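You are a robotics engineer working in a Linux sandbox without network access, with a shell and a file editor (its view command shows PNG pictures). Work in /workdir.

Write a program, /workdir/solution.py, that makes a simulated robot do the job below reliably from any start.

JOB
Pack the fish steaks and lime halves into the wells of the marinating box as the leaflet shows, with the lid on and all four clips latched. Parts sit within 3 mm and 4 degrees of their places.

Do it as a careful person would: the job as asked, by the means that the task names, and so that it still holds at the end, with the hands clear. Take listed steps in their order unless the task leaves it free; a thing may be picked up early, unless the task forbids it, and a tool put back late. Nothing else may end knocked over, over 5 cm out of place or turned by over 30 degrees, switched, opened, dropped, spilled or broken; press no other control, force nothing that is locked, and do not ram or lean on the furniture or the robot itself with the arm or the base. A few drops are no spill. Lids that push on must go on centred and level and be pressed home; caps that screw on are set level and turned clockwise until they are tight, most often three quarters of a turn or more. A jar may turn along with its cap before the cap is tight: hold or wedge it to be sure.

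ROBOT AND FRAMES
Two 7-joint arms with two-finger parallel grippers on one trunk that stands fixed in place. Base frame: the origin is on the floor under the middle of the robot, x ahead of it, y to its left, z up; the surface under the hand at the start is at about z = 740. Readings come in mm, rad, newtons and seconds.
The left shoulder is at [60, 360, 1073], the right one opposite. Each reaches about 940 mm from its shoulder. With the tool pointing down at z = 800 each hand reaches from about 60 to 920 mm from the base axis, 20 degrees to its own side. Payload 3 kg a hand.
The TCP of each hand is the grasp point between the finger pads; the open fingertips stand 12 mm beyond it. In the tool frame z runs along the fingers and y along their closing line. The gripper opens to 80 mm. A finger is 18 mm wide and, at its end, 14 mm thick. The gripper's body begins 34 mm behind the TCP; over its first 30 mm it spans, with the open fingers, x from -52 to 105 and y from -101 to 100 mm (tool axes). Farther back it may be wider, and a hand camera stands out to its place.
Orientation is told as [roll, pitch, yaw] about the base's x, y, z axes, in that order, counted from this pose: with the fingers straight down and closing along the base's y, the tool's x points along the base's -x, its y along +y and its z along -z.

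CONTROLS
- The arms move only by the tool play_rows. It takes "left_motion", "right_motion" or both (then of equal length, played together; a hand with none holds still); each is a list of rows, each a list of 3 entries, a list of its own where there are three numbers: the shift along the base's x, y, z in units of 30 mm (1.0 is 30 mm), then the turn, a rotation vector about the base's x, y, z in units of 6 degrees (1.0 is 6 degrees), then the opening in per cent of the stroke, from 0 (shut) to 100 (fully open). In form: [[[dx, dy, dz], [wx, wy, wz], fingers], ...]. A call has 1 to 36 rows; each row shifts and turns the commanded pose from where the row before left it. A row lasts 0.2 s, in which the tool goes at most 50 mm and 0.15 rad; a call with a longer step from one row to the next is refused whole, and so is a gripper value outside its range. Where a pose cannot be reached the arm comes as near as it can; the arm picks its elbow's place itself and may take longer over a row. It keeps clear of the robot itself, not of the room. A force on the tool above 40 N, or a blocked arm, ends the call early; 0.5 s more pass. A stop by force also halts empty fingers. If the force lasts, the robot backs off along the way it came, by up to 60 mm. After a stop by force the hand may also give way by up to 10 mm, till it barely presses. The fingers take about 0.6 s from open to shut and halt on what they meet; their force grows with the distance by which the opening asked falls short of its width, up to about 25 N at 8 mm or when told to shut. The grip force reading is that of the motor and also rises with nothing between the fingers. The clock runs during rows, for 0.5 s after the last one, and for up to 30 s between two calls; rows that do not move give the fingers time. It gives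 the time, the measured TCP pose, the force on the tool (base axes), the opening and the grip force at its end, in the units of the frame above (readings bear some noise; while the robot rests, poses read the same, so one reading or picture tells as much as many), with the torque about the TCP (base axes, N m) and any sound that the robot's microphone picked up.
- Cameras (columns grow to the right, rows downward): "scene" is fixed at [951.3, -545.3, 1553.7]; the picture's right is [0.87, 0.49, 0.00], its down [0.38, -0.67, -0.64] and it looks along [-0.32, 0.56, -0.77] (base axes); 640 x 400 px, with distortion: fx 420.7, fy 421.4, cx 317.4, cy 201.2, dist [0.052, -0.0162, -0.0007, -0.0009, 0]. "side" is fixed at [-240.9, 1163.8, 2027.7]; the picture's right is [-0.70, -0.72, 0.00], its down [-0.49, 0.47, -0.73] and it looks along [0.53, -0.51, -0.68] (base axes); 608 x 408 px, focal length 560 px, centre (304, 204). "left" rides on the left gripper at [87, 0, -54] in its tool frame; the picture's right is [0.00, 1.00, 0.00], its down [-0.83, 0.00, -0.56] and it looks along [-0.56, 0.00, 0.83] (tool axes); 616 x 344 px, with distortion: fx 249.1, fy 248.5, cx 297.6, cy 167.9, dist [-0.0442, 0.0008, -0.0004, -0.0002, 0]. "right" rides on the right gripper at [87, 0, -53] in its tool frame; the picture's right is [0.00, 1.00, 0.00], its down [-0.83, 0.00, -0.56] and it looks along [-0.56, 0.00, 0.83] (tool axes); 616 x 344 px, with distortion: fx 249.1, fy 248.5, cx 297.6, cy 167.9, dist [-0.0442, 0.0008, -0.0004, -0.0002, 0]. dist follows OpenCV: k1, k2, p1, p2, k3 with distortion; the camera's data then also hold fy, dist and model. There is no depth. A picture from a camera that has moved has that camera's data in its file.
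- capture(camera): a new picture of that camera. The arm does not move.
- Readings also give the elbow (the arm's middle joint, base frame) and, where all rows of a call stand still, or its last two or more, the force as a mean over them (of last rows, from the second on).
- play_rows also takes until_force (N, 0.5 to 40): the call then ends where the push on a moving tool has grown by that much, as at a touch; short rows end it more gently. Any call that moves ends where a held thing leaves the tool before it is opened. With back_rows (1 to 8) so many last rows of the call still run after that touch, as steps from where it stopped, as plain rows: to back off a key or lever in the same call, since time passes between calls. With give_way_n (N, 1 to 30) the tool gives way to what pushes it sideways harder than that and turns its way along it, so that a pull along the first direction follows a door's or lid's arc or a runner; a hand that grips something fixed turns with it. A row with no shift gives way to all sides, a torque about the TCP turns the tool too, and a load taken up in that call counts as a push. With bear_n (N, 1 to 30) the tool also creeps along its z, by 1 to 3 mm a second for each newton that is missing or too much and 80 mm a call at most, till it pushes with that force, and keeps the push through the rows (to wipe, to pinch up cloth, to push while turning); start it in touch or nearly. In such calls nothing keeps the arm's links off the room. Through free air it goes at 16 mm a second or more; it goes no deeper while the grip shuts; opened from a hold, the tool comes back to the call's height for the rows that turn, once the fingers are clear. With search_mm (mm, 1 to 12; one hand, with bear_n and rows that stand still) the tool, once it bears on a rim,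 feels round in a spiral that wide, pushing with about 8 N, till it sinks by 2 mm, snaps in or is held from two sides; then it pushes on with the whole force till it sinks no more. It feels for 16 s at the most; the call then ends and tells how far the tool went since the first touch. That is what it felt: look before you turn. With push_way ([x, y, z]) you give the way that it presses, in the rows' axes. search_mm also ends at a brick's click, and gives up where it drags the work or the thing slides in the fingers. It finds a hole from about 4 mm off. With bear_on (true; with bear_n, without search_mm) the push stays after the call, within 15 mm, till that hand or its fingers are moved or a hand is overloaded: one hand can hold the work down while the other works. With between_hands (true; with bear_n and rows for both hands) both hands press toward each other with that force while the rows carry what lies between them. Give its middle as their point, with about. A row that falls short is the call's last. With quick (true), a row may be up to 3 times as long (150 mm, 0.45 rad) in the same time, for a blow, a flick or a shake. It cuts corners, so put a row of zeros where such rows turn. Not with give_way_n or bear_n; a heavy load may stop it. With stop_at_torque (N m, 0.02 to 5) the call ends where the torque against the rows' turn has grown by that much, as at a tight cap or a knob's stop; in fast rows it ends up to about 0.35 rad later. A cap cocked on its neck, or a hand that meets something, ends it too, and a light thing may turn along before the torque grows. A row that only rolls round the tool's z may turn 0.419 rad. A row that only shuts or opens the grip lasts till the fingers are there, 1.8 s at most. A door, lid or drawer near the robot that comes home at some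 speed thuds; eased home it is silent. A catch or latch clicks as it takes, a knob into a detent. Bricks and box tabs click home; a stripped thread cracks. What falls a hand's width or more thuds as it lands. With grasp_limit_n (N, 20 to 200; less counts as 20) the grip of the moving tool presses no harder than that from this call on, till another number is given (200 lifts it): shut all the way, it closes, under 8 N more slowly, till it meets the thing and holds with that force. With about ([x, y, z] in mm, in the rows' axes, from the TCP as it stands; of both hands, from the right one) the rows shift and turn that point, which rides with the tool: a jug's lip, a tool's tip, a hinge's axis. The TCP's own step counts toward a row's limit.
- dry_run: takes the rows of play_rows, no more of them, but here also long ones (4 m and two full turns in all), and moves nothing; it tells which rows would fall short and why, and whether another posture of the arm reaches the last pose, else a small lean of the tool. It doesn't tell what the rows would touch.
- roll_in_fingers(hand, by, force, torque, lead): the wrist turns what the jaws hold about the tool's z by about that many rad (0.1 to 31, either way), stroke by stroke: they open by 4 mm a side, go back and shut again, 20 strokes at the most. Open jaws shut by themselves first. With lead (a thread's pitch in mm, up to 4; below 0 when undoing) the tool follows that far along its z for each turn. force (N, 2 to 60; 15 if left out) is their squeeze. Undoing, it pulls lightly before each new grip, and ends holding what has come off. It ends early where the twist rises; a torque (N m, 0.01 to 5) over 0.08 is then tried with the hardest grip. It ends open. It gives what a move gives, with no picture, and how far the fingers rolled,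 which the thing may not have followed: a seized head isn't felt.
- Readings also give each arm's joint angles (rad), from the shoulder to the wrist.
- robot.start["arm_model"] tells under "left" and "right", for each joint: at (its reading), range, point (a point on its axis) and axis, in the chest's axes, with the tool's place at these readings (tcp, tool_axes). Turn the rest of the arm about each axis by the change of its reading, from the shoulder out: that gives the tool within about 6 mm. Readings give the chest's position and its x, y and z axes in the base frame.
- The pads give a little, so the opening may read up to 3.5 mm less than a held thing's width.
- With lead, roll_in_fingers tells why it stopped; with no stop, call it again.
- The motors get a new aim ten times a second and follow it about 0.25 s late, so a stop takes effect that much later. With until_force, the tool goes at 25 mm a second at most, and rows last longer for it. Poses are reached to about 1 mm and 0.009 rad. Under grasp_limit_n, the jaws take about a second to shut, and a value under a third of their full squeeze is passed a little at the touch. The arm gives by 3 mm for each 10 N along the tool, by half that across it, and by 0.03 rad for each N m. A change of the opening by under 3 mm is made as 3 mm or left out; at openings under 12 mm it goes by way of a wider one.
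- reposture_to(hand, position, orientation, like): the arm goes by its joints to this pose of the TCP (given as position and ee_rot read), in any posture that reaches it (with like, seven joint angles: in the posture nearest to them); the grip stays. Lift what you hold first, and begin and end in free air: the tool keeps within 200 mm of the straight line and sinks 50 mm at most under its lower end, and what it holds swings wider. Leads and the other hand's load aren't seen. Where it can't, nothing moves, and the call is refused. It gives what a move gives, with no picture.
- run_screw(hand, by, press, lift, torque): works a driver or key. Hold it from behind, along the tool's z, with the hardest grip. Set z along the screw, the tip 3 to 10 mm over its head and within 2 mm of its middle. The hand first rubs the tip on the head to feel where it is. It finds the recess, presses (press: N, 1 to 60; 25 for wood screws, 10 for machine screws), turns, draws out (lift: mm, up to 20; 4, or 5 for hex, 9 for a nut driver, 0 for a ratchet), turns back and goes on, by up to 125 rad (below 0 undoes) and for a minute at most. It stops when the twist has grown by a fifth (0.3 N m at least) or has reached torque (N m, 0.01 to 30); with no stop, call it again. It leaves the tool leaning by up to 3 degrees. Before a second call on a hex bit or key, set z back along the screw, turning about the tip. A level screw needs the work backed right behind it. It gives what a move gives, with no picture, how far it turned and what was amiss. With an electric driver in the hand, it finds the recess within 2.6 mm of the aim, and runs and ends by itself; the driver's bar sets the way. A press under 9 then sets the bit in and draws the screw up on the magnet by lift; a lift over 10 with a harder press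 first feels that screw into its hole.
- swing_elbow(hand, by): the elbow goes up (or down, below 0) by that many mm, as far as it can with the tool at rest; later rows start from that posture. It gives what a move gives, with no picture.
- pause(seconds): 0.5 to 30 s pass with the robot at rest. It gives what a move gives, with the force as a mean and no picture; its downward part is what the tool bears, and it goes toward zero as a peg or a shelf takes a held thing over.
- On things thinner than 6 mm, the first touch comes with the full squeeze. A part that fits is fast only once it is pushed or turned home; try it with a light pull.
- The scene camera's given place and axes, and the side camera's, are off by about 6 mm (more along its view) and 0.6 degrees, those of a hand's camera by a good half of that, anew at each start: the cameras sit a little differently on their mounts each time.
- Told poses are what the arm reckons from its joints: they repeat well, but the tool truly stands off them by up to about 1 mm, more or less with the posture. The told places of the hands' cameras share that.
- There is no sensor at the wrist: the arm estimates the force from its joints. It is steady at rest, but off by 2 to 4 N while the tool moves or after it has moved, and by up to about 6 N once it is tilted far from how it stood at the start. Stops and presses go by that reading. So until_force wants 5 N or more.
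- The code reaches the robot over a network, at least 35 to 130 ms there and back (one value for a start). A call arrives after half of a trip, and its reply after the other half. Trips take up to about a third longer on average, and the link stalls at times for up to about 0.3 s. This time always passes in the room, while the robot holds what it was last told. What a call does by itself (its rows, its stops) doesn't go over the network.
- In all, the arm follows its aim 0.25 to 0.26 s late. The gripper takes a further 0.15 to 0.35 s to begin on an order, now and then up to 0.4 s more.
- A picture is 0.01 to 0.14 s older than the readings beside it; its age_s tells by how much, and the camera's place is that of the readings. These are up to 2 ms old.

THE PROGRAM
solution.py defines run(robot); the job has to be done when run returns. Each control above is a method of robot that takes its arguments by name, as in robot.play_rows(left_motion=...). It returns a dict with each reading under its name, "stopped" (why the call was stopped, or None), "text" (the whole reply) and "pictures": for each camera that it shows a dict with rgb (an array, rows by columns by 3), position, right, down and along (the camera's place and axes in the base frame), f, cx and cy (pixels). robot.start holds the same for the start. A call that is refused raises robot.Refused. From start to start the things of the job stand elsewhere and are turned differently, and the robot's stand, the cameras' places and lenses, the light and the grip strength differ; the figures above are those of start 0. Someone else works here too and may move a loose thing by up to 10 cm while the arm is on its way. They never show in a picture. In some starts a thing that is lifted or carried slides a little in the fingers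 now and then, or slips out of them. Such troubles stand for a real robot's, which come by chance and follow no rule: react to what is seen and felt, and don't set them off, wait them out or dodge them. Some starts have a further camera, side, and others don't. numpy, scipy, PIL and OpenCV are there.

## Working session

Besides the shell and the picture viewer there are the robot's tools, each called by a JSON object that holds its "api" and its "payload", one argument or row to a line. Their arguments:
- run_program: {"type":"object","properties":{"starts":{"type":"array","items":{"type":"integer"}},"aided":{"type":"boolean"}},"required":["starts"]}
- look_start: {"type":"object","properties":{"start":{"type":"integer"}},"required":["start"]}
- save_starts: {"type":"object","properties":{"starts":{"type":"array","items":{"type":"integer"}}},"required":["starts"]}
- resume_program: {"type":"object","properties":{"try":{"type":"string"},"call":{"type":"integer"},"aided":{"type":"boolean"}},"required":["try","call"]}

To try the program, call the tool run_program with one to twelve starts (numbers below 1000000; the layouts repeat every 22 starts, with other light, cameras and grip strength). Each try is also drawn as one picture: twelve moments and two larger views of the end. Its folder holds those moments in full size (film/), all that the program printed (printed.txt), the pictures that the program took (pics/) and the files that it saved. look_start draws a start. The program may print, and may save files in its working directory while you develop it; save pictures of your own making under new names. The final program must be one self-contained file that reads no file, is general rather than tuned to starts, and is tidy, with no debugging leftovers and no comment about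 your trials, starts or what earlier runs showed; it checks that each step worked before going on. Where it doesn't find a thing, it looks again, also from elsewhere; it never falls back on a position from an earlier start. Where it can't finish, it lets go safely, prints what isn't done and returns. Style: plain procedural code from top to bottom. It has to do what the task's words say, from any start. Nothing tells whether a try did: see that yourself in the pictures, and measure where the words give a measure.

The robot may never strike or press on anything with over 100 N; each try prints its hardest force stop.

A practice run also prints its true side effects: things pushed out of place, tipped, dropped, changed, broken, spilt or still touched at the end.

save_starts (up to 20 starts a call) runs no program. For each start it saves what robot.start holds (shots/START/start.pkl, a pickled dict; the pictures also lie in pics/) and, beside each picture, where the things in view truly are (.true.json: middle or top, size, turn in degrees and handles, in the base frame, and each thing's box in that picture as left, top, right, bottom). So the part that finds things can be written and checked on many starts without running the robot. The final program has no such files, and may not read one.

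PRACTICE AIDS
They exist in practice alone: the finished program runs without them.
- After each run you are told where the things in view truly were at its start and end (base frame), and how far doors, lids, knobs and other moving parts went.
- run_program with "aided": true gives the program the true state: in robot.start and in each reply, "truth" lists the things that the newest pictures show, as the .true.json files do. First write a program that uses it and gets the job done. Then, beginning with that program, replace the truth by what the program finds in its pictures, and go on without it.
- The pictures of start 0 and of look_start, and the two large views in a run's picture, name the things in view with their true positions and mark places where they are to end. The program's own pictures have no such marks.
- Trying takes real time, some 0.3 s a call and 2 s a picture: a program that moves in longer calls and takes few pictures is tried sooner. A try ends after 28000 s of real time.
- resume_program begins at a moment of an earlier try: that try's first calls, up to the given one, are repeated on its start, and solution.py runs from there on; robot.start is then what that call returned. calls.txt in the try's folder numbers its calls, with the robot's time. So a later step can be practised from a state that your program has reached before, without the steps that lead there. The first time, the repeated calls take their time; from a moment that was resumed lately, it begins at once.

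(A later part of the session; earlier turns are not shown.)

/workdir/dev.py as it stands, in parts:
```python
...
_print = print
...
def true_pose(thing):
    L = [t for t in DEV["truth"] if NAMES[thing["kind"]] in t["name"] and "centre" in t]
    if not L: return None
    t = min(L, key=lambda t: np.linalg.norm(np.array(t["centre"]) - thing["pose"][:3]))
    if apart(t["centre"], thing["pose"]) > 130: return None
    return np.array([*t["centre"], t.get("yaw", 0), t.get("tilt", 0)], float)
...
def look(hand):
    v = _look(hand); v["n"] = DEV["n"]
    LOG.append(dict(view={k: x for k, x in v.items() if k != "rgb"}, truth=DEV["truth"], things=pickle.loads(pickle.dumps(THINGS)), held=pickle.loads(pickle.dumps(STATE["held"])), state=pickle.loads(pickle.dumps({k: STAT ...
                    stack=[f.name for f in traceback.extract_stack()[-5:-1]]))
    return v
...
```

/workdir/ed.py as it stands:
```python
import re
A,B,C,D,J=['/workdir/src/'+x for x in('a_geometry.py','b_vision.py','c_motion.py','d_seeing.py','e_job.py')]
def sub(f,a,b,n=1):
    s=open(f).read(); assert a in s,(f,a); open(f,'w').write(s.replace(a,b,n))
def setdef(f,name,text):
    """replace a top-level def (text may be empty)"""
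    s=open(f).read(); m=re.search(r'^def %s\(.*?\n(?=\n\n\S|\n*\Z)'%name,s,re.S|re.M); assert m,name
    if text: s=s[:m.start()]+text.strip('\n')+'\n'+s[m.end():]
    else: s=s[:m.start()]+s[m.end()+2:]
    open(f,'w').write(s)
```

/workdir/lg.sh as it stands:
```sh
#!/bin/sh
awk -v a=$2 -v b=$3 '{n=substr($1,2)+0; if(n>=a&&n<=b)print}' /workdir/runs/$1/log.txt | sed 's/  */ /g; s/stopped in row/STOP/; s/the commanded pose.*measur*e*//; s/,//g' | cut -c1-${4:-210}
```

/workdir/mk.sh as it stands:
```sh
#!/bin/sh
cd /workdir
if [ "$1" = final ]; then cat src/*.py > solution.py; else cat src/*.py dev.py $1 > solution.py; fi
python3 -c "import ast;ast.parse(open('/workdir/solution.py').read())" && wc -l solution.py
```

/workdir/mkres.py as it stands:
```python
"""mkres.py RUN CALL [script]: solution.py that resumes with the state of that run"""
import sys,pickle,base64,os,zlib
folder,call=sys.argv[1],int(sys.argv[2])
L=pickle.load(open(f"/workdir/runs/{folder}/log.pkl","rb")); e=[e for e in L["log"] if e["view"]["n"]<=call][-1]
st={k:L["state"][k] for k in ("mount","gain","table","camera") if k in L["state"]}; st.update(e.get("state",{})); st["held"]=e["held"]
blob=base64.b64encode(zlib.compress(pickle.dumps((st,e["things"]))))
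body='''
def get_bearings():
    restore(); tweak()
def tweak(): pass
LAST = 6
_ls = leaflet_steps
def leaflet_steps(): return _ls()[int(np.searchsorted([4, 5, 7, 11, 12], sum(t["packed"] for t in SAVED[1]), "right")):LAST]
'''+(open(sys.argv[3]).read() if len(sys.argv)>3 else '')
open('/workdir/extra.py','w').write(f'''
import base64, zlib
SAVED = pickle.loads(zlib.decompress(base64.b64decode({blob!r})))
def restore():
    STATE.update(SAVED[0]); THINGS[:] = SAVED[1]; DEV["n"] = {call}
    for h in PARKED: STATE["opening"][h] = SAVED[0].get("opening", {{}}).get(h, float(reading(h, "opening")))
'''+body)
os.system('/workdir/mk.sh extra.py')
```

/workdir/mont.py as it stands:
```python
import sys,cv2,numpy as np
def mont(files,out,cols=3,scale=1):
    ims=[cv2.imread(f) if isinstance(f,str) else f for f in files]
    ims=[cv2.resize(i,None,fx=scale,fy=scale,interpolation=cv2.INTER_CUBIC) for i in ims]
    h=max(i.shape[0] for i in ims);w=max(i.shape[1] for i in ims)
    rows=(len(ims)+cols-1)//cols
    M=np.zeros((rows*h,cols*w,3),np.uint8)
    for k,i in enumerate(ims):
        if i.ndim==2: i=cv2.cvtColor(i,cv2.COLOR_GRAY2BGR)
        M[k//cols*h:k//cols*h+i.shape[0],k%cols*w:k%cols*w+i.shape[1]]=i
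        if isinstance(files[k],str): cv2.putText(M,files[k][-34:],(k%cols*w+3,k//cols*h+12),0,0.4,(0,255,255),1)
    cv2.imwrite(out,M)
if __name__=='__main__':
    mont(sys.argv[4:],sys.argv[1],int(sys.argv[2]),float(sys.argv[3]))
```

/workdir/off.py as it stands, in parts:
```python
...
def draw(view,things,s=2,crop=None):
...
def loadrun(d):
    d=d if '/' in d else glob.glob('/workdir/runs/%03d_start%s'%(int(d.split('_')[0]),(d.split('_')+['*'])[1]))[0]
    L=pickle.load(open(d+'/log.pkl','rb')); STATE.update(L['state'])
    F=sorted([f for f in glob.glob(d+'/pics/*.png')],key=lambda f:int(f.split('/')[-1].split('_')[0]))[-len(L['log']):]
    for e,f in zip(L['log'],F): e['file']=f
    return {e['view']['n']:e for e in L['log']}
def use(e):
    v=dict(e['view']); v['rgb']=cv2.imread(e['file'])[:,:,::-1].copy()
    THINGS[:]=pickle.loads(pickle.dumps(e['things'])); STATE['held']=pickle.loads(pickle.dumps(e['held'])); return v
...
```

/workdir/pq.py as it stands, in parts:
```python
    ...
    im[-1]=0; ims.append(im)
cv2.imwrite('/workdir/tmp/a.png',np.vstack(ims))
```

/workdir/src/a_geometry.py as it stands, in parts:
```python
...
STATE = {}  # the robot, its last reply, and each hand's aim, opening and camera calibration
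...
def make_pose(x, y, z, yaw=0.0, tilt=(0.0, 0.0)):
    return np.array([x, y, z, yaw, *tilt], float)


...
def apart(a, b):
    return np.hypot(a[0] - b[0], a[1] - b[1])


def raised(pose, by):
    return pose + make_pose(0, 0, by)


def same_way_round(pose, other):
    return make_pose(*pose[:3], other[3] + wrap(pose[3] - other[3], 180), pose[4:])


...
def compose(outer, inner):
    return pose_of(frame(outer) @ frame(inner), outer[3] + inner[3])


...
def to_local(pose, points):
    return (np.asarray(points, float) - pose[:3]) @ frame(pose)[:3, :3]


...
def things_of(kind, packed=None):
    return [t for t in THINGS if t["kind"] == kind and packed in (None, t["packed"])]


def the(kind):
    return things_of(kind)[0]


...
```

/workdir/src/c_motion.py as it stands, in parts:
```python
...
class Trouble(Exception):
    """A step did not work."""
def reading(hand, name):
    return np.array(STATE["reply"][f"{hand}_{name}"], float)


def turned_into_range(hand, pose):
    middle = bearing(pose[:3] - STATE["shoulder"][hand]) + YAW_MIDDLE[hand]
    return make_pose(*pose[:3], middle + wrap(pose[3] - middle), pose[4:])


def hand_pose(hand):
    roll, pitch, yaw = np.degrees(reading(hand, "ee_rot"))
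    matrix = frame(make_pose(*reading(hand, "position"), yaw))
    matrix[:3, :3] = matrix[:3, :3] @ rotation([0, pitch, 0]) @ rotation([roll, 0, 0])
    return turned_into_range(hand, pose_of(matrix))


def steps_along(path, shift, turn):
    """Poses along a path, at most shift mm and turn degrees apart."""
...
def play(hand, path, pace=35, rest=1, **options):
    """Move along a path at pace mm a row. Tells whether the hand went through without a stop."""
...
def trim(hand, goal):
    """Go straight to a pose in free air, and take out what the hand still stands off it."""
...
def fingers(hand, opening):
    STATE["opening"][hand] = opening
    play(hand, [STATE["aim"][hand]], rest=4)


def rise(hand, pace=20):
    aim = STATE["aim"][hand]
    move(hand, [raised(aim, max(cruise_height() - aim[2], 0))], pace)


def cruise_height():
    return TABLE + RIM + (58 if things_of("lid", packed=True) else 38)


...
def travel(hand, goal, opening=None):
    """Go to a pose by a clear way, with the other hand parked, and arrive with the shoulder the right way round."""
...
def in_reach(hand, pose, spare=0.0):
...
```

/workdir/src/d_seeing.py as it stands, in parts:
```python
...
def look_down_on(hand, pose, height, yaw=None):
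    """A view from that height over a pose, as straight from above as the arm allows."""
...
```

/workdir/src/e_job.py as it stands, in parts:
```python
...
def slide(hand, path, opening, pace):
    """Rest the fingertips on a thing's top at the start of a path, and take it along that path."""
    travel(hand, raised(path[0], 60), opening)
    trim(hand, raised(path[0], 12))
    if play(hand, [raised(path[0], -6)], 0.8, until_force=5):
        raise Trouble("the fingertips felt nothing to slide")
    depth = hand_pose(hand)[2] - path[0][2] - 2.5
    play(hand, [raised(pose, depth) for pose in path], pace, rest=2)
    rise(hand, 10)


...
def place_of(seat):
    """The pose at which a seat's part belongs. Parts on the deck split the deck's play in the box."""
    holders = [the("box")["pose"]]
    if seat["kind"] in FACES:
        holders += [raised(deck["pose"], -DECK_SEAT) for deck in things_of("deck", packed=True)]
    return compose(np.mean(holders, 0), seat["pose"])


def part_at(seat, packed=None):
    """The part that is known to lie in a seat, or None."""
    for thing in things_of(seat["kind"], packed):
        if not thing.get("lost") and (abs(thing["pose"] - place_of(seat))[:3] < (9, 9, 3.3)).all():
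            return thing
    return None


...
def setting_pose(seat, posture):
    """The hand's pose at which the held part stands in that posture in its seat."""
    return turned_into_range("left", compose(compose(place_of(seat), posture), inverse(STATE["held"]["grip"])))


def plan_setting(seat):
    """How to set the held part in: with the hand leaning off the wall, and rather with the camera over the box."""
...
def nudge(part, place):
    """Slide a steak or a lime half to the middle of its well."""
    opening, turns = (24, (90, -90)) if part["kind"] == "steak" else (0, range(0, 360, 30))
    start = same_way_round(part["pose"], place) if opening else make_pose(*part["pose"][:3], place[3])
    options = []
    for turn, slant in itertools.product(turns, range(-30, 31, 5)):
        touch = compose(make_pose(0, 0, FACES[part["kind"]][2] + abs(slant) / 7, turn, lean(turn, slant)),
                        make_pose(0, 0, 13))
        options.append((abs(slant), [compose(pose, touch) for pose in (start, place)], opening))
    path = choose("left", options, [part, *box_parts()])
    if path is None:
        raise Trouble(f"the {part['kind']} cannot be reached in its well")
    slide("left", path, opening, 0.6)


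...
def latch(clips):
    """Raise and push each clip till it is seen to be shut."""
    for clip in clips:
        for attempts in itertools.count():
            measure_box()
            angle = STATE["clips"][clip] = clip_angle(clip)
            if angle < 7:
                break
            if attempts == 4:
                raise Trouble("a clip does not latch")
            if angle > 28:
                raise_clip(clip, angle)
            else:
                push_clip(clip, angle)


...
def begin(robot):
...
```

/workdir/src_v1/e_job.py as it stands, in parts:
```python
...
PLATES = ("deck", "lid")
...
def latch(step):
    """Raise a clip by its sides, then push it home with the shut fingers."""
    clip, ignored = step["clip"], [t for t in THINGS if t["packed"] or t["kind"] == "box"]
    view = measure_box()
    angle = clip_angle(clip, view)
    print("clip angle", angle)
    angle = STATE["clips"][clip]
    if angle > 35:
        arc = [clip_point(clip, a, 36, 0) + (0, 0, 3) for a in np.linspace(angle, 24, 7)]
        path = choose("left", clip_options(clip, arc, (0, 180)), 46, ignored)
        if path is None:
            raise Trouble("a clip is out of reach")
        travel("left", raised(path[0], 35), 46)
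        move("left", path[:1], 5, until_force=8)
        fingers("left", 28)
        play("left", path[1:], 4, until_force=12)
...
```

```bash
cd /workdir && cat st.py; ./lg.sh 025_start43 484 500 190
```

```text
import sys,glob,re,numpy as np
np.set_printoptions(precision=2,suppress=True)
G={}
for f in sorted(sum([glob.glob(f'/workdir/runs/{a}*/log.txt') for a in sys.argv[1:]],[])):
    seen=set()
    for l in open(f):
        m=re.match(r'\[(\d+)\] RESULT (\w+)\((-?73|0),(-?43|-?55|0),(\d+)\) est \[(.*?)\] true \[(.*?)\] (\S+)',l)
        if not m or m.group(2,3,4,5) in seen: continue
        seen.add(m.group(2,3,4,5)); e=np.array(m[6].split(),float); t=np.array(m[7].split(),float)
        s=np.array([np.sign(int(m[3])) or 1,np.sign(int(m[4])) or 1])
        G.setdefault(m[2]+m[5],[]).append([*e[:2]*s,e[3]*s.prod(),*t[:2]*s,float(m[8])*s.prod()])
for k,v in G.items():
    v=np.array(v); print(k,len(v),'mean',v.mean(0),'sd',v.std(0),'sd(est-true)',(v[:,:3]-v[:,3:]).std(0),'est>1.5',(np.hypot(v[:,0],v[:,1])>1.5).mean().round(2))
[484] CLIP 0 1.0 true {}
[485] move fly l 10 [758.6 274.6 934.1] [ 0. 25. -47.] F [-0.6 -0.7 -1.2] op 80.0 0.0 t 923.5 
[486] spot lid 0.85@[720 316 178]
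[486] fit check_box lid [720.9 316.2 800. 178.2 0. 0. ] 0.81 0.84 ERR [-0.1 -0.8 -0. ] -0.8 tilt 0.0
[487] move fly l 15 [837.1 256.4 869.9] [ -0.1 24.9 -107. ] F [1.4 -1.7 -1.1] op 80.0 0.1 t 928.0 
[488] CLIP 180 70.0 true {}
[489] move fly l 22 [887.6 308.1 823.6] [ -0.3 -12.1 -2.1] F [0.2 -0.9 -1.2] op 46.0 0.0 t 933.7 
[490] move trim l 3 [887.2 309.7 813.0] [ -0.3 -12.1 -2.1] F [-1.1 -1.7 -0.7] op 46.0 0.1 t 934.9 
[491] move raise_clip l 6 [887.8 309.1 793.1] [ 0. -12.3 -1.9] F [-0.8 -1.2 -0.6] op 46.0 0.1 t 937.1 STOP 6 (left hand): the force on the tool changed by as much as was asked; the c 
[491] PRINT Trouble with the clips: the left hand was stopped on its way: STOP 6 (left hand): the force on the tool changed by as much as was asked; the commanded pose now lies on the row's 
[492] fingers release l 5 [887.8 309.2 793.1] [ -0.1 -12.3 -1.9] F [-0.7 -1.2 -0.7] op 53.0 0.1 t 938.9 
[493] move rise l 5 [887.6 309.3 863.4] [ -0.1 -12.3 -1.9] F [0.7 -0.3 0.2] op 53.0 0.0 t 940.5 
[494] move fly l 14 [758.0 275.3 934.0] [ -0.3 24.8 -47.1] F [0.2 -0.3 -1.3] op 80.0 0.1 t 944.3 
[495] spot lid 0.86@[720 316 178]
[495] fit check_box lid [720.7 316.1 800. 178.2 0. 0. ] 0.80 0.84 ERR [-0.3 -0.9 -0. ] -0.8 tilt 0.0
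[496] move fly l 10 [625.0 280.0 869.7] [ -0.3 24.9 -47.2] F [2.3 0.0 -1.0] op 80.0 0.1 t 947.8 
[497] CLIP 0 1.0 true {}
[498] move fly l 10 [757.8 275.3 934.1] [ -0.3 25. -47.1] F [0.4 0.0 -0.7] op 80.0 0.1 t 950.6 
[499] spot lid 0.85@[720 316 178]
[499] fit check_box lid [721. 316.4 800. 178.1 0. 0. ] 0.80 0.85 ERR [ 0. -0.6 -0. ] -0.9 tilt 0.0
[500] move fly l 15 [836.3 257.6 869.9] [ -0.1 24.8 -106.9] F [1.1 -1.7 -0.7] op 80.0 0.1 t 955.1 
```

```bash
cd /workdir && for n in 118 196 534 600 632 748; do ./lg.sh 025_start28 $((n-3)) $n 175 | grep -v "PRINT\|spot\|marks" | tail -3; echo; done; ./lg.sh 025_start28 119 129 175 | grep -v " fly "
```

```text
[115] fingers squeeze l 5 [561.6 -179.5 761.3] [ -0.1 0.2 -94.7] F [1.4 -1.2 2.2] op 46.2 6.6 t 235.2 inhand [ 0.5 0.5 -10.3] yaw -0 tilt 0.0
[117] move pick l 7 [561.4 -179.4 843.4] [ -0.1 0.2 -94.7] F [1.5 -0.7 0.6] op 46.2 6.3 t 237.3 inhand [ 0.6 0.7 -10.4] yaw -0 tilt 0.0
[118] move fly l 16 [665.3 98.6 843.2] [ -8. 0.5 -86.7] F [2.5 -0.5 1.0] op 43.3 0.0 t 240.4 STOP 14 (left hand): the held thing left the tool; the commanded pose is now the i

[194] fingers squeeze l 5 [658.4 105.4 774.6] [ -5.4 8.1 -41.8] F [2.0 -1.5 3.3] op 49.5 0.2 t 392.8 inhand [ 10.2 -2.8 -18.7] yaw -28 tilt 0.0
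[195] fingers squeeze l 5 [658.1 105.4 774.4] [ -5.4 8.1 -41.8] F [3.0 -2.1 1.4] op 56.5 0.0 t 394.6 inhand [ 9.7 -3.3 -18.6] yaw -28 tilt 0.0
[196] fingers squeeze l 5 [658.0 105.3 775.1] [ -5.5 8.1 -41.8] F [2.1 -2.4 2.3] op 45.5 0.1 t 396.5 inhand [ 9.1 -2.3 -19.3] yaw -26 tilt 0.0

[531] pick fetch r 8 [677.7 -132.6 761.2] [-0.1 0. 17.5] F [0.5 0.5 -1.5] op 59.6 0.0 t 1070.9 
[532] fingers squeeze r 5 [677.8 -132.7 761.2] [-0.1 0. 17.5] F [0.9 0.6 -1.7] op 46.2 5.1 t 1072.8 inhand [ 0.1 -0.3 -10.2] yaw 1 tilt 0.0
[534] move pick r 7 [677.2 -132.6 830.7] [ 0. -0.2 17.6] F [-0.1 -0.5 -1.8] op 45.3 0.0 t 1074.4 STOP 6 (right hand): the held thing left the tool; the commanded pose is now t

[597] pick fetch r 7 [866.0 -42.7 759.7] [ 0.1 30.1 -159.7] F [-0.4 0.0 0.0] op 80.1 0.1 t 1204.4 
[598] fingers squeeze r 5 [866.1 -42.7 759.8] [ 0.1 30.2 -159.8] F [-0.4 -0.2 -0.2] op 71.3 4.7 t 1206.4 inhand [ 5.6 0.2 -9.2] yaw -75 tilt 0.0
[600] move pick r 8 [865.6 -43.1 834.2] [ 0.1 30.1 -159.8] F [-0.3 -0.7 -1.2] op 69.1 0.2 t 1208.4 STOP 7 (right hand): the held thing left the tool; the commanded pose is now

[630] fingers squeeze r 5 [868.5 -46.1 760.5] [ 0.1 35.1 -167.3] F [3.0 0.4 -0.1] op 53.2 15.3 t 1280.5 STOP 5 (right hand): the held thing left the tool; the commanded pose i
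[631] fingers squeeze r 5 [868.5 -46.1 760.5] [ 0.1 35.1 -167.3] F [1.0 -0.6 -1.4] op 60.3 0.0 t 1282.5 inhand [13.4 -2. -4.6] yaw -43 tilt 0.0
[632] fingers squeeze r 5 [868.6 -46.1 760.5] [ 0.1 35.1 -167.3] F [1.2 -0.6 -1.0] op 56.1 1.8 t 1284.4 inhand [13.5 -2. -4.6] yaw -42 tilt 0.0

[745] fingers squeeze l 5 [680.5 -99.4 761.9] [ 0.1 -0.1 60.3] F [1.2 1.6 0.4] op 46.2 5.9 t 1543.1 inhand [ 0.6 -0.3 -10.9] yaw -0 tilt 0.0
[747] move pick l 7 [681.2 -99.3 844.1] [ 0.1 -0.1 60.3] F [-0.3 1.9 -1.6] op 46.2 6.2 t 1545.1 inhand [ 0.1 0.3 -11.1] yaw -0 tilt 0.0
[748] move fly l 25 [696.2 -48.9 844.3] [-0.2 -1.2 22.5] F [-1.0 -0.4 1.4] op 43.3 0.0 t 1547.0 STOP 7 (left hand): the held thing left the tool; the commanded pose is now the

[120] spot box 0.70@[700 173 92]
[120] fit check_box box [700.3 174.3 740. 92.6 0. 0. ] 0.92 0.88 ERR [-0.7 0.3 -0. ] 0.6 tilt 0.0
[126] FALLEN steak 0.69 [663.5 108.4 747.9 -91.8 20.6 1.1] ERR [2.6 0.3 1.4] -4.8 tilt 0.0
[126] fit search steak [660.5 105.3 751.5 -89. 1.8 -0.2] 0.91 3.00 ERR [-0.5 0. 5.5] -2.0 tilt 0.0
[126] mount {'left': [1.37 -1.7 -2.81 0.12 -0.13 0.08] 'right': [-0.12 -0.35 3.7 0.21 -0.24 -0.04]}
[128] pick fetch l 8 [661.5 104.5 779.3] [ -3.6 1. -38.8] F [3.7 -0.7 -1.2] op 75.9 0.1 t 263.0 STOP 7 (left hand): the force on the tool changed by as much as was asked; the 
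[128] PRINT Trouble with the lower steaks: the fingers met something on the way to the steak
[129] fingers release l 5 [662.6 104.9 779.4] [ -3.6 1.1 -38.9] F [5.0 0.8 0.5] op 79.2 0.0 t 264.8 
```

```bash
cd /workdir && ./lg.sh 025_start28 197 232 170 | grep "RESULT\|slide\|FALLEN\|search"; grep -n "capture" runs/025_start28/calls.txt | sed -n '1,200p' | awk -F: '$1>195 && $1<215' | cut -c1-80
```

```text
[206] FALLEN steak 0.65 [664.6 102.4 754.6 -76.6 17.9 -7.5] ERR [4.4 2.6 8.1] -10.6 tilt 0.0
[206] fit search steak [659.7 97.5 749.1 -68.2 -2.2 -1.9] 0.86 3.00 ERR [0.4 0.8 3.1] -2.2 tilt 0.0
[208] RESULT steak(-73436) est [-1.2 0.3 0. 21.2 0. 0. ] true [-1.3 1. 0. ] 22.0 tilt 0.0 True
[211] slide nudge l 24 [658.9 98.4 776.1] [ -0.2 0.1 -156.6] F [-0.3 1.0 0.0] op 23.8 0.0 t 432.9 STOP 21 (left hand): the force on the tool changed by as much as was ask
[212] slide nudge l 10 [659.3 99.1 775.4] [ 0. 0.1 -177.7] F [0.3 -2.1 7.5] op 23.8 0.0 t 435.5 
[215] RESULT steak(-73436) est [-0.5 0.4 0. 18.2 0. 0. ] true [-0.3 0.9 0. ] 18.0 tilt 0.0 True
[218] slide nudge l 24 [659.3 98.0 776.1] [ 0. 0. -159.4] F [2.6 -1.2 1.8] op 24.0 0.0 t 451.0 STOP 20 (left hand): the force on the tool changed by as much as was asked;
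[219] slide nudge l 10 [658.2 99.6 775.8] [ 0. -0.1 -178.1] F [1.2 -2.9 7.0] op 23.8 0.0 t 453.5 
[222] RESULT steak(-73436) est [-0.6 0.6 0. 14.9 0. 0. ] true [-0.3 0.9 0. ] 15.0 tilt 0.0 True
[225] slide nudge l 25 [658.9 97.7 788.1] [ 0. 0.2 -162.8] F [0.4 0.9 0.8] op 24.0 0.1 t 466.0 STOP 4 (left hand): the force on the tool changed by as much as was asked; 
[226] slide nudge l 9 [659.4 98.8 785.7] [ -0.1 0.2 -177.8] F [1.2 0.1 0.8] op 24.0 0.1 t 468.4 
[229] RESULT steak(-73436) est [-0.6 0.7 -0. 14.9 0. 0. ] true [-0.3 1. -0. ] 15.0 tilt 0.0 True
200:200 402.9 s capture
202:202 405.7 s capture
204:204 408.1 s capture
206:206 411.0 s capture
208:208 421.2 s capture
```

```bash
cd /workdir && cat > x1.py <<'EOF'
def _run(robot):
    begin(robot); restore()
    seat=[s for s in leaflet_steps()[0][2] if tuple(s['pose'][:2])==(-73,43)][0]
    place=place_of(seat)
    def truth():
        look("left"); t=true_pose(dict(kind='steak',pose=place)); return same_way_round(make_pose(t[0],t[1],place[2],t[3]),place)
    for opening,depth,turn in ((24,2.5,-15),(36,2.5,-15),(44,2.5,-15),(44,2.5,15),(36,2.5,15),(36,1,-15),(36,4,-15),(44,1,15),(50,2.5,-15),(50,2.5,6)):
        look_down_on("left",place,190); p=truth()
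        touch=make_pose(0,0,17.8+13,90)
        end=make_pose(*place[:3],p[3]+turn)
        path=[turned_into_range("left",compose(q,touch)) for q in (p,end)]
        if abs(path[0][3]-path[1][3])>100 or not all(in_reach("left",q) for q in path):
            touch[3]=-90; path=[turned_into_range("left",compose(q,touch)) for q in (p,end)]
        travel("left",raised(path[0],60),opening); trim("left",raised(path[0],6))
        play("left",[raised(path[0],-6)],0.8,until_force=5)
        d=hand_pose("left")[2]-path[0][2]
        play("left",[raised(q,d-depth) for q in steps_along(path,0.6,3)],0.6,rest=2); F=reading("left","ft_force")[2]
        rise("left",10)
        q=truth(); _print(opening,depth,turn,'touch %.1f F %.1f'%(d,F),'yaw %.0f -> %.0f'%(p[3]-place[3],q[3]-place[3]),(q-place)[:2])
EOF
python3 mkres.py 025_start28 208 x1.py
```

```text
1544 solution.py
```

{"api": "resume_program", "payload": {
  "try": "runs/025_start28",
  "call": 208,
  "aided": true
}}

```text
start 28: the program ran to its end; ended at 594 s after 96 calls; force stops 0; side effects: none; picture: runs/026_start28/film.png
truly, at the start (base frame, mm): steel marinating box middle [701.0, 174.0, 773.0], turned 92.0 degrees; white upper deck middle [596.0, 571.0, 755.0], turned 87.0 degrees; clear box lid middle [878.0, 607.0, 756.0], turned 44.0 degrees; turmeric rubbed fish steak middle [671.0, -318.0, 749.0], turned 18.0 degrees; turmeric rubbed fish steak middle [551.0, -270.0, 750.0], turned 85.0 degrees; turmeric rubbed fish steak middle [866.0, -42.0, 749.0], turned -55.0 degrees; turmeric rubbed fish steak middle [533.0, -40.0, 751.0], turned 7.0 degrees; turmeric rubbed fish steak middle [928.0, -226.0, 749.0], turned -116.0 degrees; turmeric rubbed fish steak middle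 [731.0, -169.0, 751.0], turned 80.0 degrees; turmeric rubbed fish steak middle [780.0, -70.0, 751.0], turned -81.0 degrees; turmeric rubbed fish steak middle [503.0, -148.0, 751.0], turned -58.0 degrees; lime half middle [544.0, 153.0, 754.0], turned -96.0 degrees; lime half middle [538.0, 85.0, 754.0], turned -96.0 degrees; back box clip middle [579.0, 169.0, 781.0], turned to 70.0 degrees (shut 0.0, open 70.0); steel fish board middle [660.0, -125.0, 741.0], turned -90.0 degrees; right box clip middle [694.0, 330.0, 781.0], turned to 70.0 degrees (shut 0.0, open 70.0)
truly, at the end (base frame, mm): steel marinating box middle [700.0, 173.0, 773.0], turned 92.0 degrees; white upper deck middle [596.0, 571.0, 755.0], turned 87.0 degrees; clear box lid middle [878.0, 607.0, 756.0], turned 44.0 degrees; turmeric rubbed fish steak middle [671.0, -318.0, 749.0], turned 18.0 degrees; turmeric rubbed fish steak middle [660.0, 99.0, 755.0], turned 88.0 degrees; turmeric rubbed fish steak middle [866.0, -42.0, 749.0], turned -55.0 degrees; turmeric rubbed fish steak middle [654.0, 245.0, 755.0], turned 91.0 degrees; turmeric rubbed fish steak middle [928.0, -226.0, 749.0], turned -116.0 degrees; turmeric rubbed fish steak middle [731.0, -169.0, 751.0], turned 80.0 degrees; turmeric rubbed fish steak middle [780.0, -70.0, 751.0], turned -81.0 degrees; turmeric rubbed fish steak middle [740.0, 248.0, 755.0], turned 93.0 degrees; lime half middle [544.0, 153.0, 754.0], turned -96.0 degrees; lime half middle [538.0, 85.0, 754.0], turned -96.0 degrees; left box clip middle [706.0, 17.0, 781.0], turned to 70.0 degrees (shut 0.0, open 70.0); back box clip middle [578.0, 169.0, 781.0], turned to 70.0 degrees (shut 0.0, open 70.0); small steel dish middle [541.0, 119.0, 744.0], turned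 -96.0 degrees
truly, parts that move: back box clip turns from 0 (shut) to 70 (open) degrees: 70 at the start, 70 to 70 on the way, 70 at the end; right box clip turns from 0 (shut) to 70 (open) degrees: 70 at the start, 70 to 70 on the way, 70 at the end; left box clip turns from 0 (shut) to 70 (open) degrees: 70 at the start, 70 to 70 on the way, 70 at the end; front box clip turns from 0 (shut) to 70 (open) degrees: 70 at the start, 70 to 70 on the way, 70 at the end
24 2.5 -15 touch -0.7 F 7.4 yaw 22 -> 11 [-0.2 -1. ]
36 2.5 -15 touch -0.7 F 3.4 yaw 11 -> -2 [-0.2 -1. ]
44 2.5 -15 touch -0.7 F 5.6 yaw -2 -> -11 [-0.2  0. ]
44 2.5 15 touch -0.6 F 5.6 yaw -11 -> -0 [-0.2  0. ]
36 2.5 15 touch -0.6 F 7.1 yaw -0 -> 14 [-0.2  0. ]
36 1 -15 touch -0.7 F 2.1 yaw 14 -> 9 [-0.2  0. ]
36 4 -15 touch -0.7 F 8.0 yaw 9 -> -6 [-0.2  0. ]
44 1 15 touch -0.4 F 3.9 yaw -6 -> 2 [-0.2  0. ]
50 2.5 -15 touch -0.6 F 6.2 yaw 2 -> -9 [-0.2  0. ]
50 2.5 6 touch -0.6 F 5.6 yaw -9 -> -4 [0.8 0. ]
```

```bash
cd /workdir && cat > e3.py <<'EOF'
exec(open('ed.py').read())
sub(J,'''    depth = hand_pose(hand)[2] - path[0][2] - 2.5
    play(hand, [raised(pose, depth) for pose in path], pace, rest=2)''','''    depth = hand_pose(hand)[2] - path[0][2] - 2.8
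    play(hand, [raised(pose, depth) for pose in steps_along(path, pace, 3)], pace, rest=2)''')
sub(J,'(24, (90, -90))','(36, (90, -90))')
sub(J,'if angle > 28:','if angle > 35:')
sub(J,'''    for thing in things_of(seat["kind"], packed):
        if not thing.get("lost") and (abs(thing["pose"] - place_of(seat))[:3] < (9, 9, 3.3)).all():''','''    within = (9, 9, 3.3) if seat["kind"] in PLATES else (11, 11, 9)
    for thing in things_of(seat["kind"], packed):
        if not thing.get("lost") and (abs(thing["pose"] - place_of(seat))[:3] < within).all():''')
EOF
grep -c "within = " src/e_job.py; python3 e3.py; python3 chk.py
cat > inj.py <<'EOF'

RNG = np.random.default_rng(int(time.time()))
LEFT = {"steak6": 2, "deck32": 1, "lime36": 2, "steak36": 2, "lid60": 1}
_hover_over = hover_over
def hover_over(seat, height):
    key = seat["kind"] + str(int(seat["pose"][2]))
    if LEFT.get(key) and (RNG.random() < 0.5 or seat["kind"] != "steak"):
        LEFT[key] -= 1
        goal = setting_pose(seat, plan_setting(seat)); goal = raised(goal, cruise_height() - goal[2])
        aim = STATE["aim"]["left"]; d = RNG.uniform(10, 230 if seat["kind"] in PLATES else 150)
        travel("left", aim + max(0, 1 - d / apart(aim, goal)) * (goal - aim))
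        op = STATE["opening"]["left"]; fingers("left", reading("left", "opening") + 6); fingers("left", op)
        raise Trouble(f"INJECTED at {to_local(the('box')['pose'], hand_pose('left')[:3])[:2].astype(int)}")
    return _hover_over(seat, height)
EOF
./mk.sh inj.py
```

```text
0
unused set()
unused local fit {'unknown'}
1527 solution.py
```

{"api": "run_program", "payload": {
  "starts": [33,35,44,45],
  "aided": true
}}

```text
start 33: the program ran to its end; ended at 586 s after 299 calls; force stops 0; side effects: none; picture: runs/027_start33/film.png
truly, at the start (base frame, mm): steel marinating box middle [646.0, 192.0, 773.0], turned -23.0 degrees; white upper deck middle [472.0, 512.0, 755.0], turned -91.0 degrees; clear box lid middle [832.0, 526.0, 756.0], turned 69.0 degrees; turmeric rubbed fish steak middle [423.0, -131.0, 751.0], turned -174.0 degrees; turmeric rubbed fish steak middle [378.0, -254.0, 750.0], turned 81.0 degrees; turmeric rubbed fish steak middle [517.0, 6.0, 750.0], turned 1.0 degrees; turmeric rubbed fish steak middle [520.0, -180.0, 751.0], turned -98.0 degrees; turmeric rubbed fish steak middle [677.0, -300.0, 749.0], turned 155.0 degrees; turmeric rubbed fish steak middle [600.0, -181.0, 751.0], turned -95.0 degrees; turmeric rubbed fish steak middle [715.0, -6.0, 751.0], turned 77.0 degrees; turmeric rubbed fish steak middle [768.0, -124.0, 749.0], turned -117.0 degrees; lime half middle [439.0, 176.0, 754.0], turned -90.0 degrees; lime half middle [439.0, 108.0, 754.0], turned -90.0 degrees; left box clip middle [501.0, 253.0, 781.0], turned to 70.0 degrees (shut 0.0, open 70.0); small steel dish middle [439.0, 142.0, 744.0], turned -90.0 degrees; front box clip middle [599.0, 80.0, 781.0], turned to 70.0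 degrees (shut 0.0, open 70.0)
truly, at the end (base frame, mm): steel marinating box middle [646.0, 192.0, 773.0], turned -23.0 degrees; white upper deck middle [646.0, 191.0, 787.0], turned -23.0 degrees; clear box lid middle [832.0, 526.0, 756.0], turned 69.0 degrees; turmeric rubbed fish steak middle [595.0, 261.0, 755.0], turned 157.0 degrees; turmeric rubbed fish steak middle [378.0, -254.0, 750.0], turned 81.0 degrees; turmeric rubbed fish steak middle [563.0, 180.0, 755.0], turned -24.0 degrees; turmeric rubbed fish steak middle [698.0, 124.0, 755.0], turned -23.0 degrees; turmeric rubbed fish steak middle [677.0, -300.0, 749.0], turned 155.0 degrees; turmeric rubbed fish steak middle [731.0, 203.0, 755.0], turned -23.0 degrees; turmeric rubbed fish steak middle [715.0, -6.0, 751.0], turned 77.0 degrees; turmeric rubbed fish steak middle [768.0, -124.0, 749.0], turned -117.0 degrees; lime half middle [440.0, 301.0, 750.0], turned 106.0 degrees; lime half middle [439.0, 108.0, 754.0], turned -90.0 degrees
truly, parts that move: left box clip turns from 0 (shut) to 70 (open) degrees: 70 at the start, 70 to 70 on the way, 70 at the end; front box clip turns from 0 (shut) to 70 (open) degrees: 70 at the start, 70 to 70 on the way, 70 at the end; back box clip turns from 0 (shut) to 70 (open) degrees: 70 at the start, 70 to 70 on the way, 70 at the end; right box clip turns from 0 (shut) to 70 (open) degrees: 70 at the start, 70 to 70 on the way, 70 at the end
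[161] Trouble with the deck: INJECTED at [ 28 -23]
[208] Trouble with the lime halves: INJECTED at [94 74]
[240] Trouble with the lime halves: the fingers met something on the way to the lime
[292] Giving up: too many troubles with the lime halves. Not done: the lime halves, the upper steaks, the lid,

start 35: the program ran to its end; ended at 1453 s after 763 calls; force stops 0; side effects: none; picture: runs/027_start35/film.png
truly, at the start (base frame, mm): steel marinating box middle [630.0, 151.0, 773.0], turned -114.0 degrees; white upper deck middle [530.0, 506.0, 755.0], turned -88.0 degrees; clear box lid middle [850.0, 503.0, 756.0], turned 78.0 degrees; turmeric rubbed fish steak middle [396.0, -108.0, 751.0], turned 126.0 degrees; turmeric rubbed fish steak middle [504.0, -308.0, 750.0], turned 113.0 degrees; turmeric rubbed fish steak middle [505.0, -77.0, 751.0], turned 46.0 degrees; turmeric rubbed fish steak middle [398.0, -357.0, 749.0], turned 92.0 degrees; turmeric rubbed fish steak middle [798.0, -308.0, 749.0], turned 40.0 degrees; turmeric rubbed fish steak middle [600.0, -231.0, 751.0], turned -95.0 degrees; turmeric rubbed fish steak middle [667.0, -81.0, 751.0], turned 63.0 degrees; turmeric rubbed fish steak middle [595.0, -337.0, 749.0], turned 64.0 degrees; lime half middle [424.0, 101.0, 754.0], turned -95.0 degrees; lime half middle [418.0, 34.0, 754.0], turned -95.0 degrees; front box clip middle [518.0, 201.0, 781.0], turned to 70.0 degrees (shut 0.0, open 70.0); left box clip middle [693.0, 295.0, 781.0], turned to 70.0 degrees (shut 0.0, open 70.0); right box clip middle [566.0, 8.0, 781.0], turned to 70.0 degrees (shut 0.0, open 70.0)
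truly, at the end (base frame, mm): steel marinating box middle [628.0, 151.0, 773.0], turned -113.0 degrees; white upper deck middle [628.0, 152.0, 787.0], turned -114.0 degrees; clear box lid middle [629.0, 151.0, 816.0], turned 67.0 degrees; turmeric rubbed fish steak middle [619.0, 235.0, 755.0], turned 67.0 degrees; turmeric rubbed fish steak middle [697.0, 201.0, 785.0], turned -113.0 degrees; turmeric rubbed fish steak middle [697.0, 202.0, 755.0], turned 67.0 degrees; turmeric rubbed fish steak middle [638.0, 68.0, 755.0], turned 67.0 degrees; turmeric rubbed fish steak middle [638.0, 69.0, 785.0], turned -114.0 degrees; turmeric rubbed fish steak middle [619.0, 235.0, 785.0], turned 66.0 degrees; turmeric rubbed fish steak middle [560.0, 102.0, 755.0], turned -114.0 degrees; turmeric rubbed fish steak middle [560.0, 103.0, 785.0], turned -114.0 degrees; lime half middle [578.0, 174.0, 786.0], turned 75.0 degrees; lime half middle [678.0, 131.0, 786.0], turned 91.0 degrees
truly, parts that move: front box clip turns from 0 (shut) to 70 (open) degrees: 70 at the start, 0 to 70 on the way, 0 at the end; left box clip turns from 0 (shut) to 70 (open) degrees: 70 at the start, 0 to 70 on the way, 0 at the end; right box clip turns from 0 (shut) to 70 (open) degrees: 70 at the start, 0 to 70 on the way, 0 at the end; back box clip turns from 0 (shut) to 70 (open) degrees: 70 at the start, 0.1 to 70 on the way, 0.1 at the end
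[186] Trouble with the deck: INJECTED at [28 23]
[234] Trouble with the lime halves: INJECTED at [-71 118]
[266] Trouble with the lime halves: INJECTED at [-30 180]
[475] Trouble with the upper steaks: INJECTED at [-134    4]
[507] Trouble with the upper steaks: INJECTED at [-177    8]
[618] Trouble with the lid: INJECTED at [181 -15]
[761] Done: the clips

start 44: the program ran to its end; ended at 806 s after 388 calls; force stops 1, the hardest at 40 N; side effects: none; picture: runs/027_start44/film.png
truly, at the start (base frame, mm): steel marinating box middle [741.0, 189.0, 773.0], turned -118.0 degrees; white upper deck middle [608.0, 525.0, 755.0], turned -104.0 degrees; clear box lid middle [931.0, 546.0, 756.0], turned 180.0 degrees; turmeric rubbed fish steak middle [551.0, -108.0, 751.0], turned -30.0 degrees; turmeric rubbed fish steak middle [604.0, -221.0, 751.0], turned -84.0 degrees; turmeric rubbed fish steak middle [663.0, -97.0, 751.0], turned -82.0 degrees; turmeric rubbed fish steak middle [690.0, -285.0, 750.0], turned -174.0 degrees; turmeric rubbed fish steak middle [742.0, -83.0, 751.0], turned -71.0 degrees; turmeric rubbed fish steak middle [681.0, -203.0, 751.0], turned -71.0 degrees; turmeric rubbed fish steak middle [839.0, -38.0, 751.0], turned 168.0 degrees; turmeric rubbed fish steak middle [872.0, -201.0, 751.0], turned 161.0 degrees; lime half middle [521.0, 128.0, 754.0], turned -92.0 degrees; lime half middle [519.0, 60.0, 754.0], turned -92.0 degrees; front box clip middle [633.0, 245.0, 781.0], turned to 70.0 degrees (shut 0.0, open 70.0); steel fish board middle [712.0, -146.0, 741.0], turned -80.0 degrees; small steel dish middle [520.0, 94.0, 744.0], turned -92.0 degrees
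truly, at the end (base frame, mm): steel marinating box middle [741.0, 189.0, 773.0], turned -118.0 degrees; white upper deck middle [741.0, 189.0, 787.0], turned -118.0 degrees; clear box lid middle [931.0, 546.0, 756.0], turned 180.0 degrees; turmeric rubbed fish steak middle [738.0, 274.0, 755.0], turned -116.0 degrees; turmeric rubbed fish steak middle [670.0, 143.0, 755.0], turned -117.0 degrees; turmeric rubbed fish steak middle [813.0, 235.0, 755.0], turned 63.0 degrees; turmeric rubbed fish steak middle [690.0, -285.0, 750.0], turned -174.0 degrees; turmeric rubbed fish steak middle [745.0, 104.0, 755.0], turned -118.0 degrees; turmeric rubbed fish steak middle [681.0, -203.0, 751.0], turned -71.0 degrees; turmeric rubbed fish steak middle [839.0, -38.0, 751.0], turned 168.0 degrees; turmeric rubbed fish steak middle [872.0, -201.0, 751.0], turned 161.0 degrees; lime half middle [603.0, 170.0, 750.0], turned -102.0 degrees; lime half middle [540.0, 240.0, 750.0], turned 147.0 degrees; front box clip middle [633.0, 245.0, 781.0], turned to 70.0 degrees (shut 0.0, open 70.0); small steel dish middle [520.0, 94.0, 744.0], turned -91.0 degrees; right box clip middle [669.0, 50.0, 781.0], turned to 70.0 degrees (shut 0.0, open 70.0)
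truly, parts that move: front box clip turns from 0 (shut) to 70 (open) degrees: 70 at the start, 70 to 70 on the way, 70 at the end; right box clip turns from 0 (shut) to 70 (open) degrees: 70 at the start, 70 to 70 on the way, 70 at the end; left box clip turns from 0 (shut) to 70 (open) degrees: 70 at the start, 70 to 70 on the way, 70 at the end; back box clip turns from 0 (shut) to 70 (open) degrees: 70 at the start, 70 to 70 on the way, 70 at the end
[215] Trouble with the deck: INJECTED at [24 28]
[234] Trouble with the deck: stopped in row 8 (left hand): the held thing left the tool; the commanded pose is 
[297] Trouble with the lime halves: INJECTED at [-78 110]
[328] Trouble with the lime halves: INJECTED at [-120  100]
[359] Trouble with the lime halves: the fingers met something on the way to the lime
[367] Trouble with the lime halves: the box is not to be seen
[380] Trouble with the lime halves: the left arm falls short of its aim
[386] Trouble with the lime halves: the box is not to be seen
[386] Giving up: too many troubles with the lime halves. Not done: the lime halves, the upper steaks, the lid,

start 45: the program ran to its end; ended at 548 s after 256 calls; force stops 0; side effects: none; picture: runs/027_start45/film.png
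truly, at the start (base frame, mm): steel marinating box middle [742.0, 275.0, 773.0], turned 47.0 degrees; white upper deck middle [585.0, 622.0, 755.0], turned -93.0 degrees; clear box lid middle [832.0, 701.0, 756.0], turned -113.0 degrees; turmeric rubbed fish steak middle [517.0, 17.0, 751.0], turned 1.0 degrees; turmeric rubbed fish steak middle [499.0, -89.0, 751.0], turned -127.0 degrees; turmeric rubbed fish steak middle [622.0, 45.0, 751.0], turned -90.0 degrees; turmeric rubbed fish steak middle [629.0, -85.0, 751.0], turned -96.0 degrees; turmeric rubbed fish steak middle [704.0, 30.0, 751.0], turned -79.0 degrees; turmeric rubbed fish steak middle [709.0, -82.0, 751.0], turned -92.0 degrees; turmeric rubbed fish steak middle [832.0, 40.0, 751.0], turned -10.0 degrees; turmeric rubbed fish steak middle [818.0, -96.0, 751.0], turned 111.0 degrees; lime half middle [523.0, 250.0, 754.0], turned -97.0 degrees; lime half middle [514.0, 183.0, 754.0], turned -97.0 degrees; back box clip middle [653.0, 359.0, 781.0], turned to 70.0 degrees (shut 0.0, open 70.0); small steel dish middle [519.0, 217.0, 744.0], turned -97.0 degrees; left box clip middle [634.0, 162.0, 781.0], turned to 70.0 degrees (shut 0.0, open 70.0)
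truly, at the end (base frame, mm): steel marinating box middle [742.0, 275.0, 773.0], turned 47.0 degrees; white upper deck middle [585.0, 622.0, 755.0], turned -93.0 degrees; clear box lid middle [832.0, 701.0, 756.0], turned -113.0 degrees; turmeric rubbed fish steak middle [761.0, 359.0, 755.0], turned -134.0 degrees; turmeric rubbed fish steak middle [723.0, 195.0, 755.0], turned -134.0 degrees; turmeric rubbed fish steak middle [823.0, 300.0, 755.0], turned 47.0 degrees; turmeric rubbed fish steak middle [639.0, -86.0, 751.0], turned -97.0 degrees; turmeric rubbed fish steak middle [677.0, 194.0, 780.0], turned -77.0 degrees; turmeric rubbed fish steak middle [709.0, -82.0, 751.0], turned -92.0 degrees; turmeric rubbed fish steak middle [833.0, 40.0, 751.0], turned -10.0 degrees; turmeric rubbed fish steak middle [818.0, -96.0, 751.0], turned 111.0 degrees; lime half middle [523.0, 250.0, 754.0], turned -97.0 degrees; lime half middle [514.0, 183.0, 754.0], turned -97.0 degrees; back box clip middle [653.0, 359.0, 781.0], turned to 70.0 degrees (shut 0.0, open 70.0)
truly, parts that move: back box clip turns from 0 (shut) to 70 (open) degrees: 70 at the start, 70 to 70 on the way, 70 at the end; left box clip turns from 0 (shut) to 70 (open) degrees: 70 at the start, 70 to 70 on the way, 70 at the end; right box clip turns from 0 (shut) to 70 (open) degrees: 70 at the start, 70 to 70 on the way, 70 at the end; front box clip turns from 0 (shut) to 70 (open) degrees: 70 at the start, 70 to 70 on the way, 70 at the end
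[73] Trouble with the lower steaks: INJECTED at [-58 -47]
[84] Trouble with the lower steaks: the fingers met something on the way to the steak
[109] Trouble with the lower steaks: the steak slipped out of the fingers
[160] Trouble with the lower steaks: stopped in row 7 (left hand): the held thing left the tool; the commanded 
[199] Trouble with the lower steaks: INJECTED at [-107   -4]
[211] Trouble with the lower steaks: the fingertips felt nothing to slide
[238] Trouble with the lower steaks: the steak slipped out of the fingers
[252] Trouble with the lower steaks: the fingertips felt nothing to slide
[252] Giving up: too many troubles with the lower steaks. Not done: the lower steaks, the deck, the lime halves
```

```bash
cd /workdir && ./lg.sh 027_start33 208 260 165 | grep -v " fly \|mount\|check_box\|spot box" | head -30; cat > t4.py <<'EOF'
from off import *
ims=[]
for d,ns in (('27_33',(212,238)),('27_44',(332,357)),('27_45',(203,246))):
    R=loadrun(d)
    for n in ns:
        k=min(R,key=lambda k:abs(k-n)); v=use(R[k]); im=draw(v,[],s=1); cv2.putText(im,f'{d} {k}',(5,15),0,.5,(0,255,255)); ims.append(im)
cv2.imwrite('tmp/a.png',np.vstack([np.hstack(ims[i:i+2]) for i in (0,2,4)]))
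EOF
python3 t4.py
```

```text
[208] fingers hover_over l 5 [530.4 158.7 842.9] [ 0.3 0.1 -62.7] F [-1.0 0.0 2.4] op 32.9 0.0 t 402.2 inhand [-28.1 33. -54.1] yaw -14 tilt 169.0
[208] PRINT Trouble with the lime halves: INJECTED at [94 74]
[216] FALLEN lime 1.00 [540.9 197.7 771.6 -25.2 -8.4 20.9] ERR [-2.6 0.1 -8.1] 0.0 tilt 169.0
[216] fit search lime [542.2 199.4 772.9 -38.8 -0.4 16.5] 0.46 2.80 ERR [-1.9 0.5 -6.5] 0.0 tilt 169.0
[218] move trim l 2 [553.1 200.1 820.8] [ 3.8 16. 15.3] F [-1.4 -1.5 0.9] op 47.0 0.1 t 423.2 
[219] pick fetch l 8 [548.9 199.6 797.5] [ 3.8 16. 15.3] F [-1.6 -3.1 0.7] op 47.0 0.1 t 425.4 
[220] fingers squeeze l 5 [548.8 199.6 797.4] [ 4.3 15.7 15.4] F [-2.6 -2.3 0.8] op 34.0 5.7 t 427.3 inhand [ 0.4 -0.7 -8.6] yaw 89 tilt 169.0
[222] move pick l 5 [540.8 198.9 843.7] [ 0.4 -0.5 15. ] F [-0.3 0.0 1.5] op 33.7 6.0 t 429.6 inhand [ 0.1 -0. -8.7] yaw -89 tilt 161.0
[224] move trim l 2 [440.3 300.0 792.2] [ 0.4 -0.5 15. ] F [-1.4 0.0 -1.6] op 33.7 6.6 t 436.6 inhand [-0.4 0. -8.2] yaw -89 tilt 161.0
[225] move trim l 2 [439.0 299.7 792.3] [ 0.2 0. 14.6] F [-0.7 -0.2 -0.7] op 33.7 6.1 t 437.6 inhand [ 0.1 0.3 -8.3] yaw -89 tilt 162.0
[226] put_aside fetch l 8 [438.6 299.8 764.7] [ 0.6 -0.2 14.8] F [-1.5 -0.4 1.2] op 33.7 6.4 t 439.7 inhand [ 0.2 -1. -7.7] yaw -89 tilt 161.0
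[227] fingers release l 5 [438.6 299.8 764.7] [ 0.6 -0.2 15.3] F [-1.4 -0.5 1.5] op 45.9 0.0 t 441.7 inhand [ 1.6 0.6 -14.7] yaw -89 tilt 180.0
[228] move rise l 5 [438.9 299.9 843.5] [ 0.6 -0.2 15.3] F [0.2 0.0 2.6] op 45.9 0.1 t 443.3 
[230] spot lime 1.00@[440 300 0] 0.31@[570 302 0] 0.31@[516 170 0]
[230] fit confirm lime [439.5 299.6 744. -27.2 0. 0. ] 0.33 1.00 ERR [-0.5 -1.4 4. ] 0.0 tilt 180.0
[236] FALLEN lime 0.98 [444.9 301. 738.2 49.9 2.9 -15.5] ERR [ 2.2 -0.5 -2.2] -0.0 tilt 180.0
[236] fit search lime [442.6 300.4 728.1 77.1 0.8 -8.7] 0.38 3.00 ERR [ 1.1 -0.7 -12. ] -0.0 tilt 180.0
[238] move trim l 2 [437.3 299.6 771.4] [ 0.1 -8.4 4.9] F [-2.8 -0.8 1.6] op 46.6 0.0 t 462.0 
[239] move trim l 2 [438.6 300.3 772.2] [-0.1 -8.9 4.9] F [-2.3 -1.1 0.9] op 46.6 0.0 t 463.0 
[240] pick fetch l 8 [438.9 300.2 753.5] [ 0. -8.9 5. ] F [-3.1 -1.1 3.9] op 46.6 0.1 t 465.1 STOP 8 (left hand): the force on the tool changed by as much as was ask
[240] PRINT Trouble with the lime halves: the fingers met something on the way to the lime
[241] fingers release l 5 [438.9 300.1 753.5] [ 0. -8.9 5. ] F [-2.7 -1.0 3.4] op 53.6 0.0 t 466.9 
[242] move rise l 6 [439.2 300.6 843.9] [ 0. -8.9 5. ] F [-1.4 -0.9 2.3] op 53.6 0.1 t 468.7 
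[250] FALLEN lime 0.99 [444.3 297.4 738.2 40.6 -7.8 -14.5] ERR [ 1.9 -2.2 -2.2] -0.0 tilt 180.0
[250] fit search lime [442.1 299. 728.5 61. -4.6 -7.9] 0.39 3.00 ERR [ 0.7 -1.2 -11.6] -0.0 tilt 180.0
[252] move trim l 2 [437.2 301.5 772.8] [-6.1 -6.8 11. ] F [-1.0 0.6 2.4] op 46.6 0.1 t 489.3 
[253] move trim l 2 [438.5 301.2 771.5] [-6.1 -6.8 11. ] F [-1.9 1.3 2.7] op 46.6 0.0 t 490.3 
[254] pick fetch l 7 [438.4 301.2 757.2] [-6. -6.9 11. ] F [-2.7 0.0 2.1] op 46.6 0.1 t 492.0 STOP 6 (left hand): the force on the tool changed by as much as was ask
[254] PRINT Trouble with the lime halves: the fingers met something on the way to the lime
[255] fingers release l 5 [438.2 301.1 757.5] [-5.9 -6.8 11. ] F [-3.6 -0.2 2.5] op 53.6 0.1 t 493.7 
```

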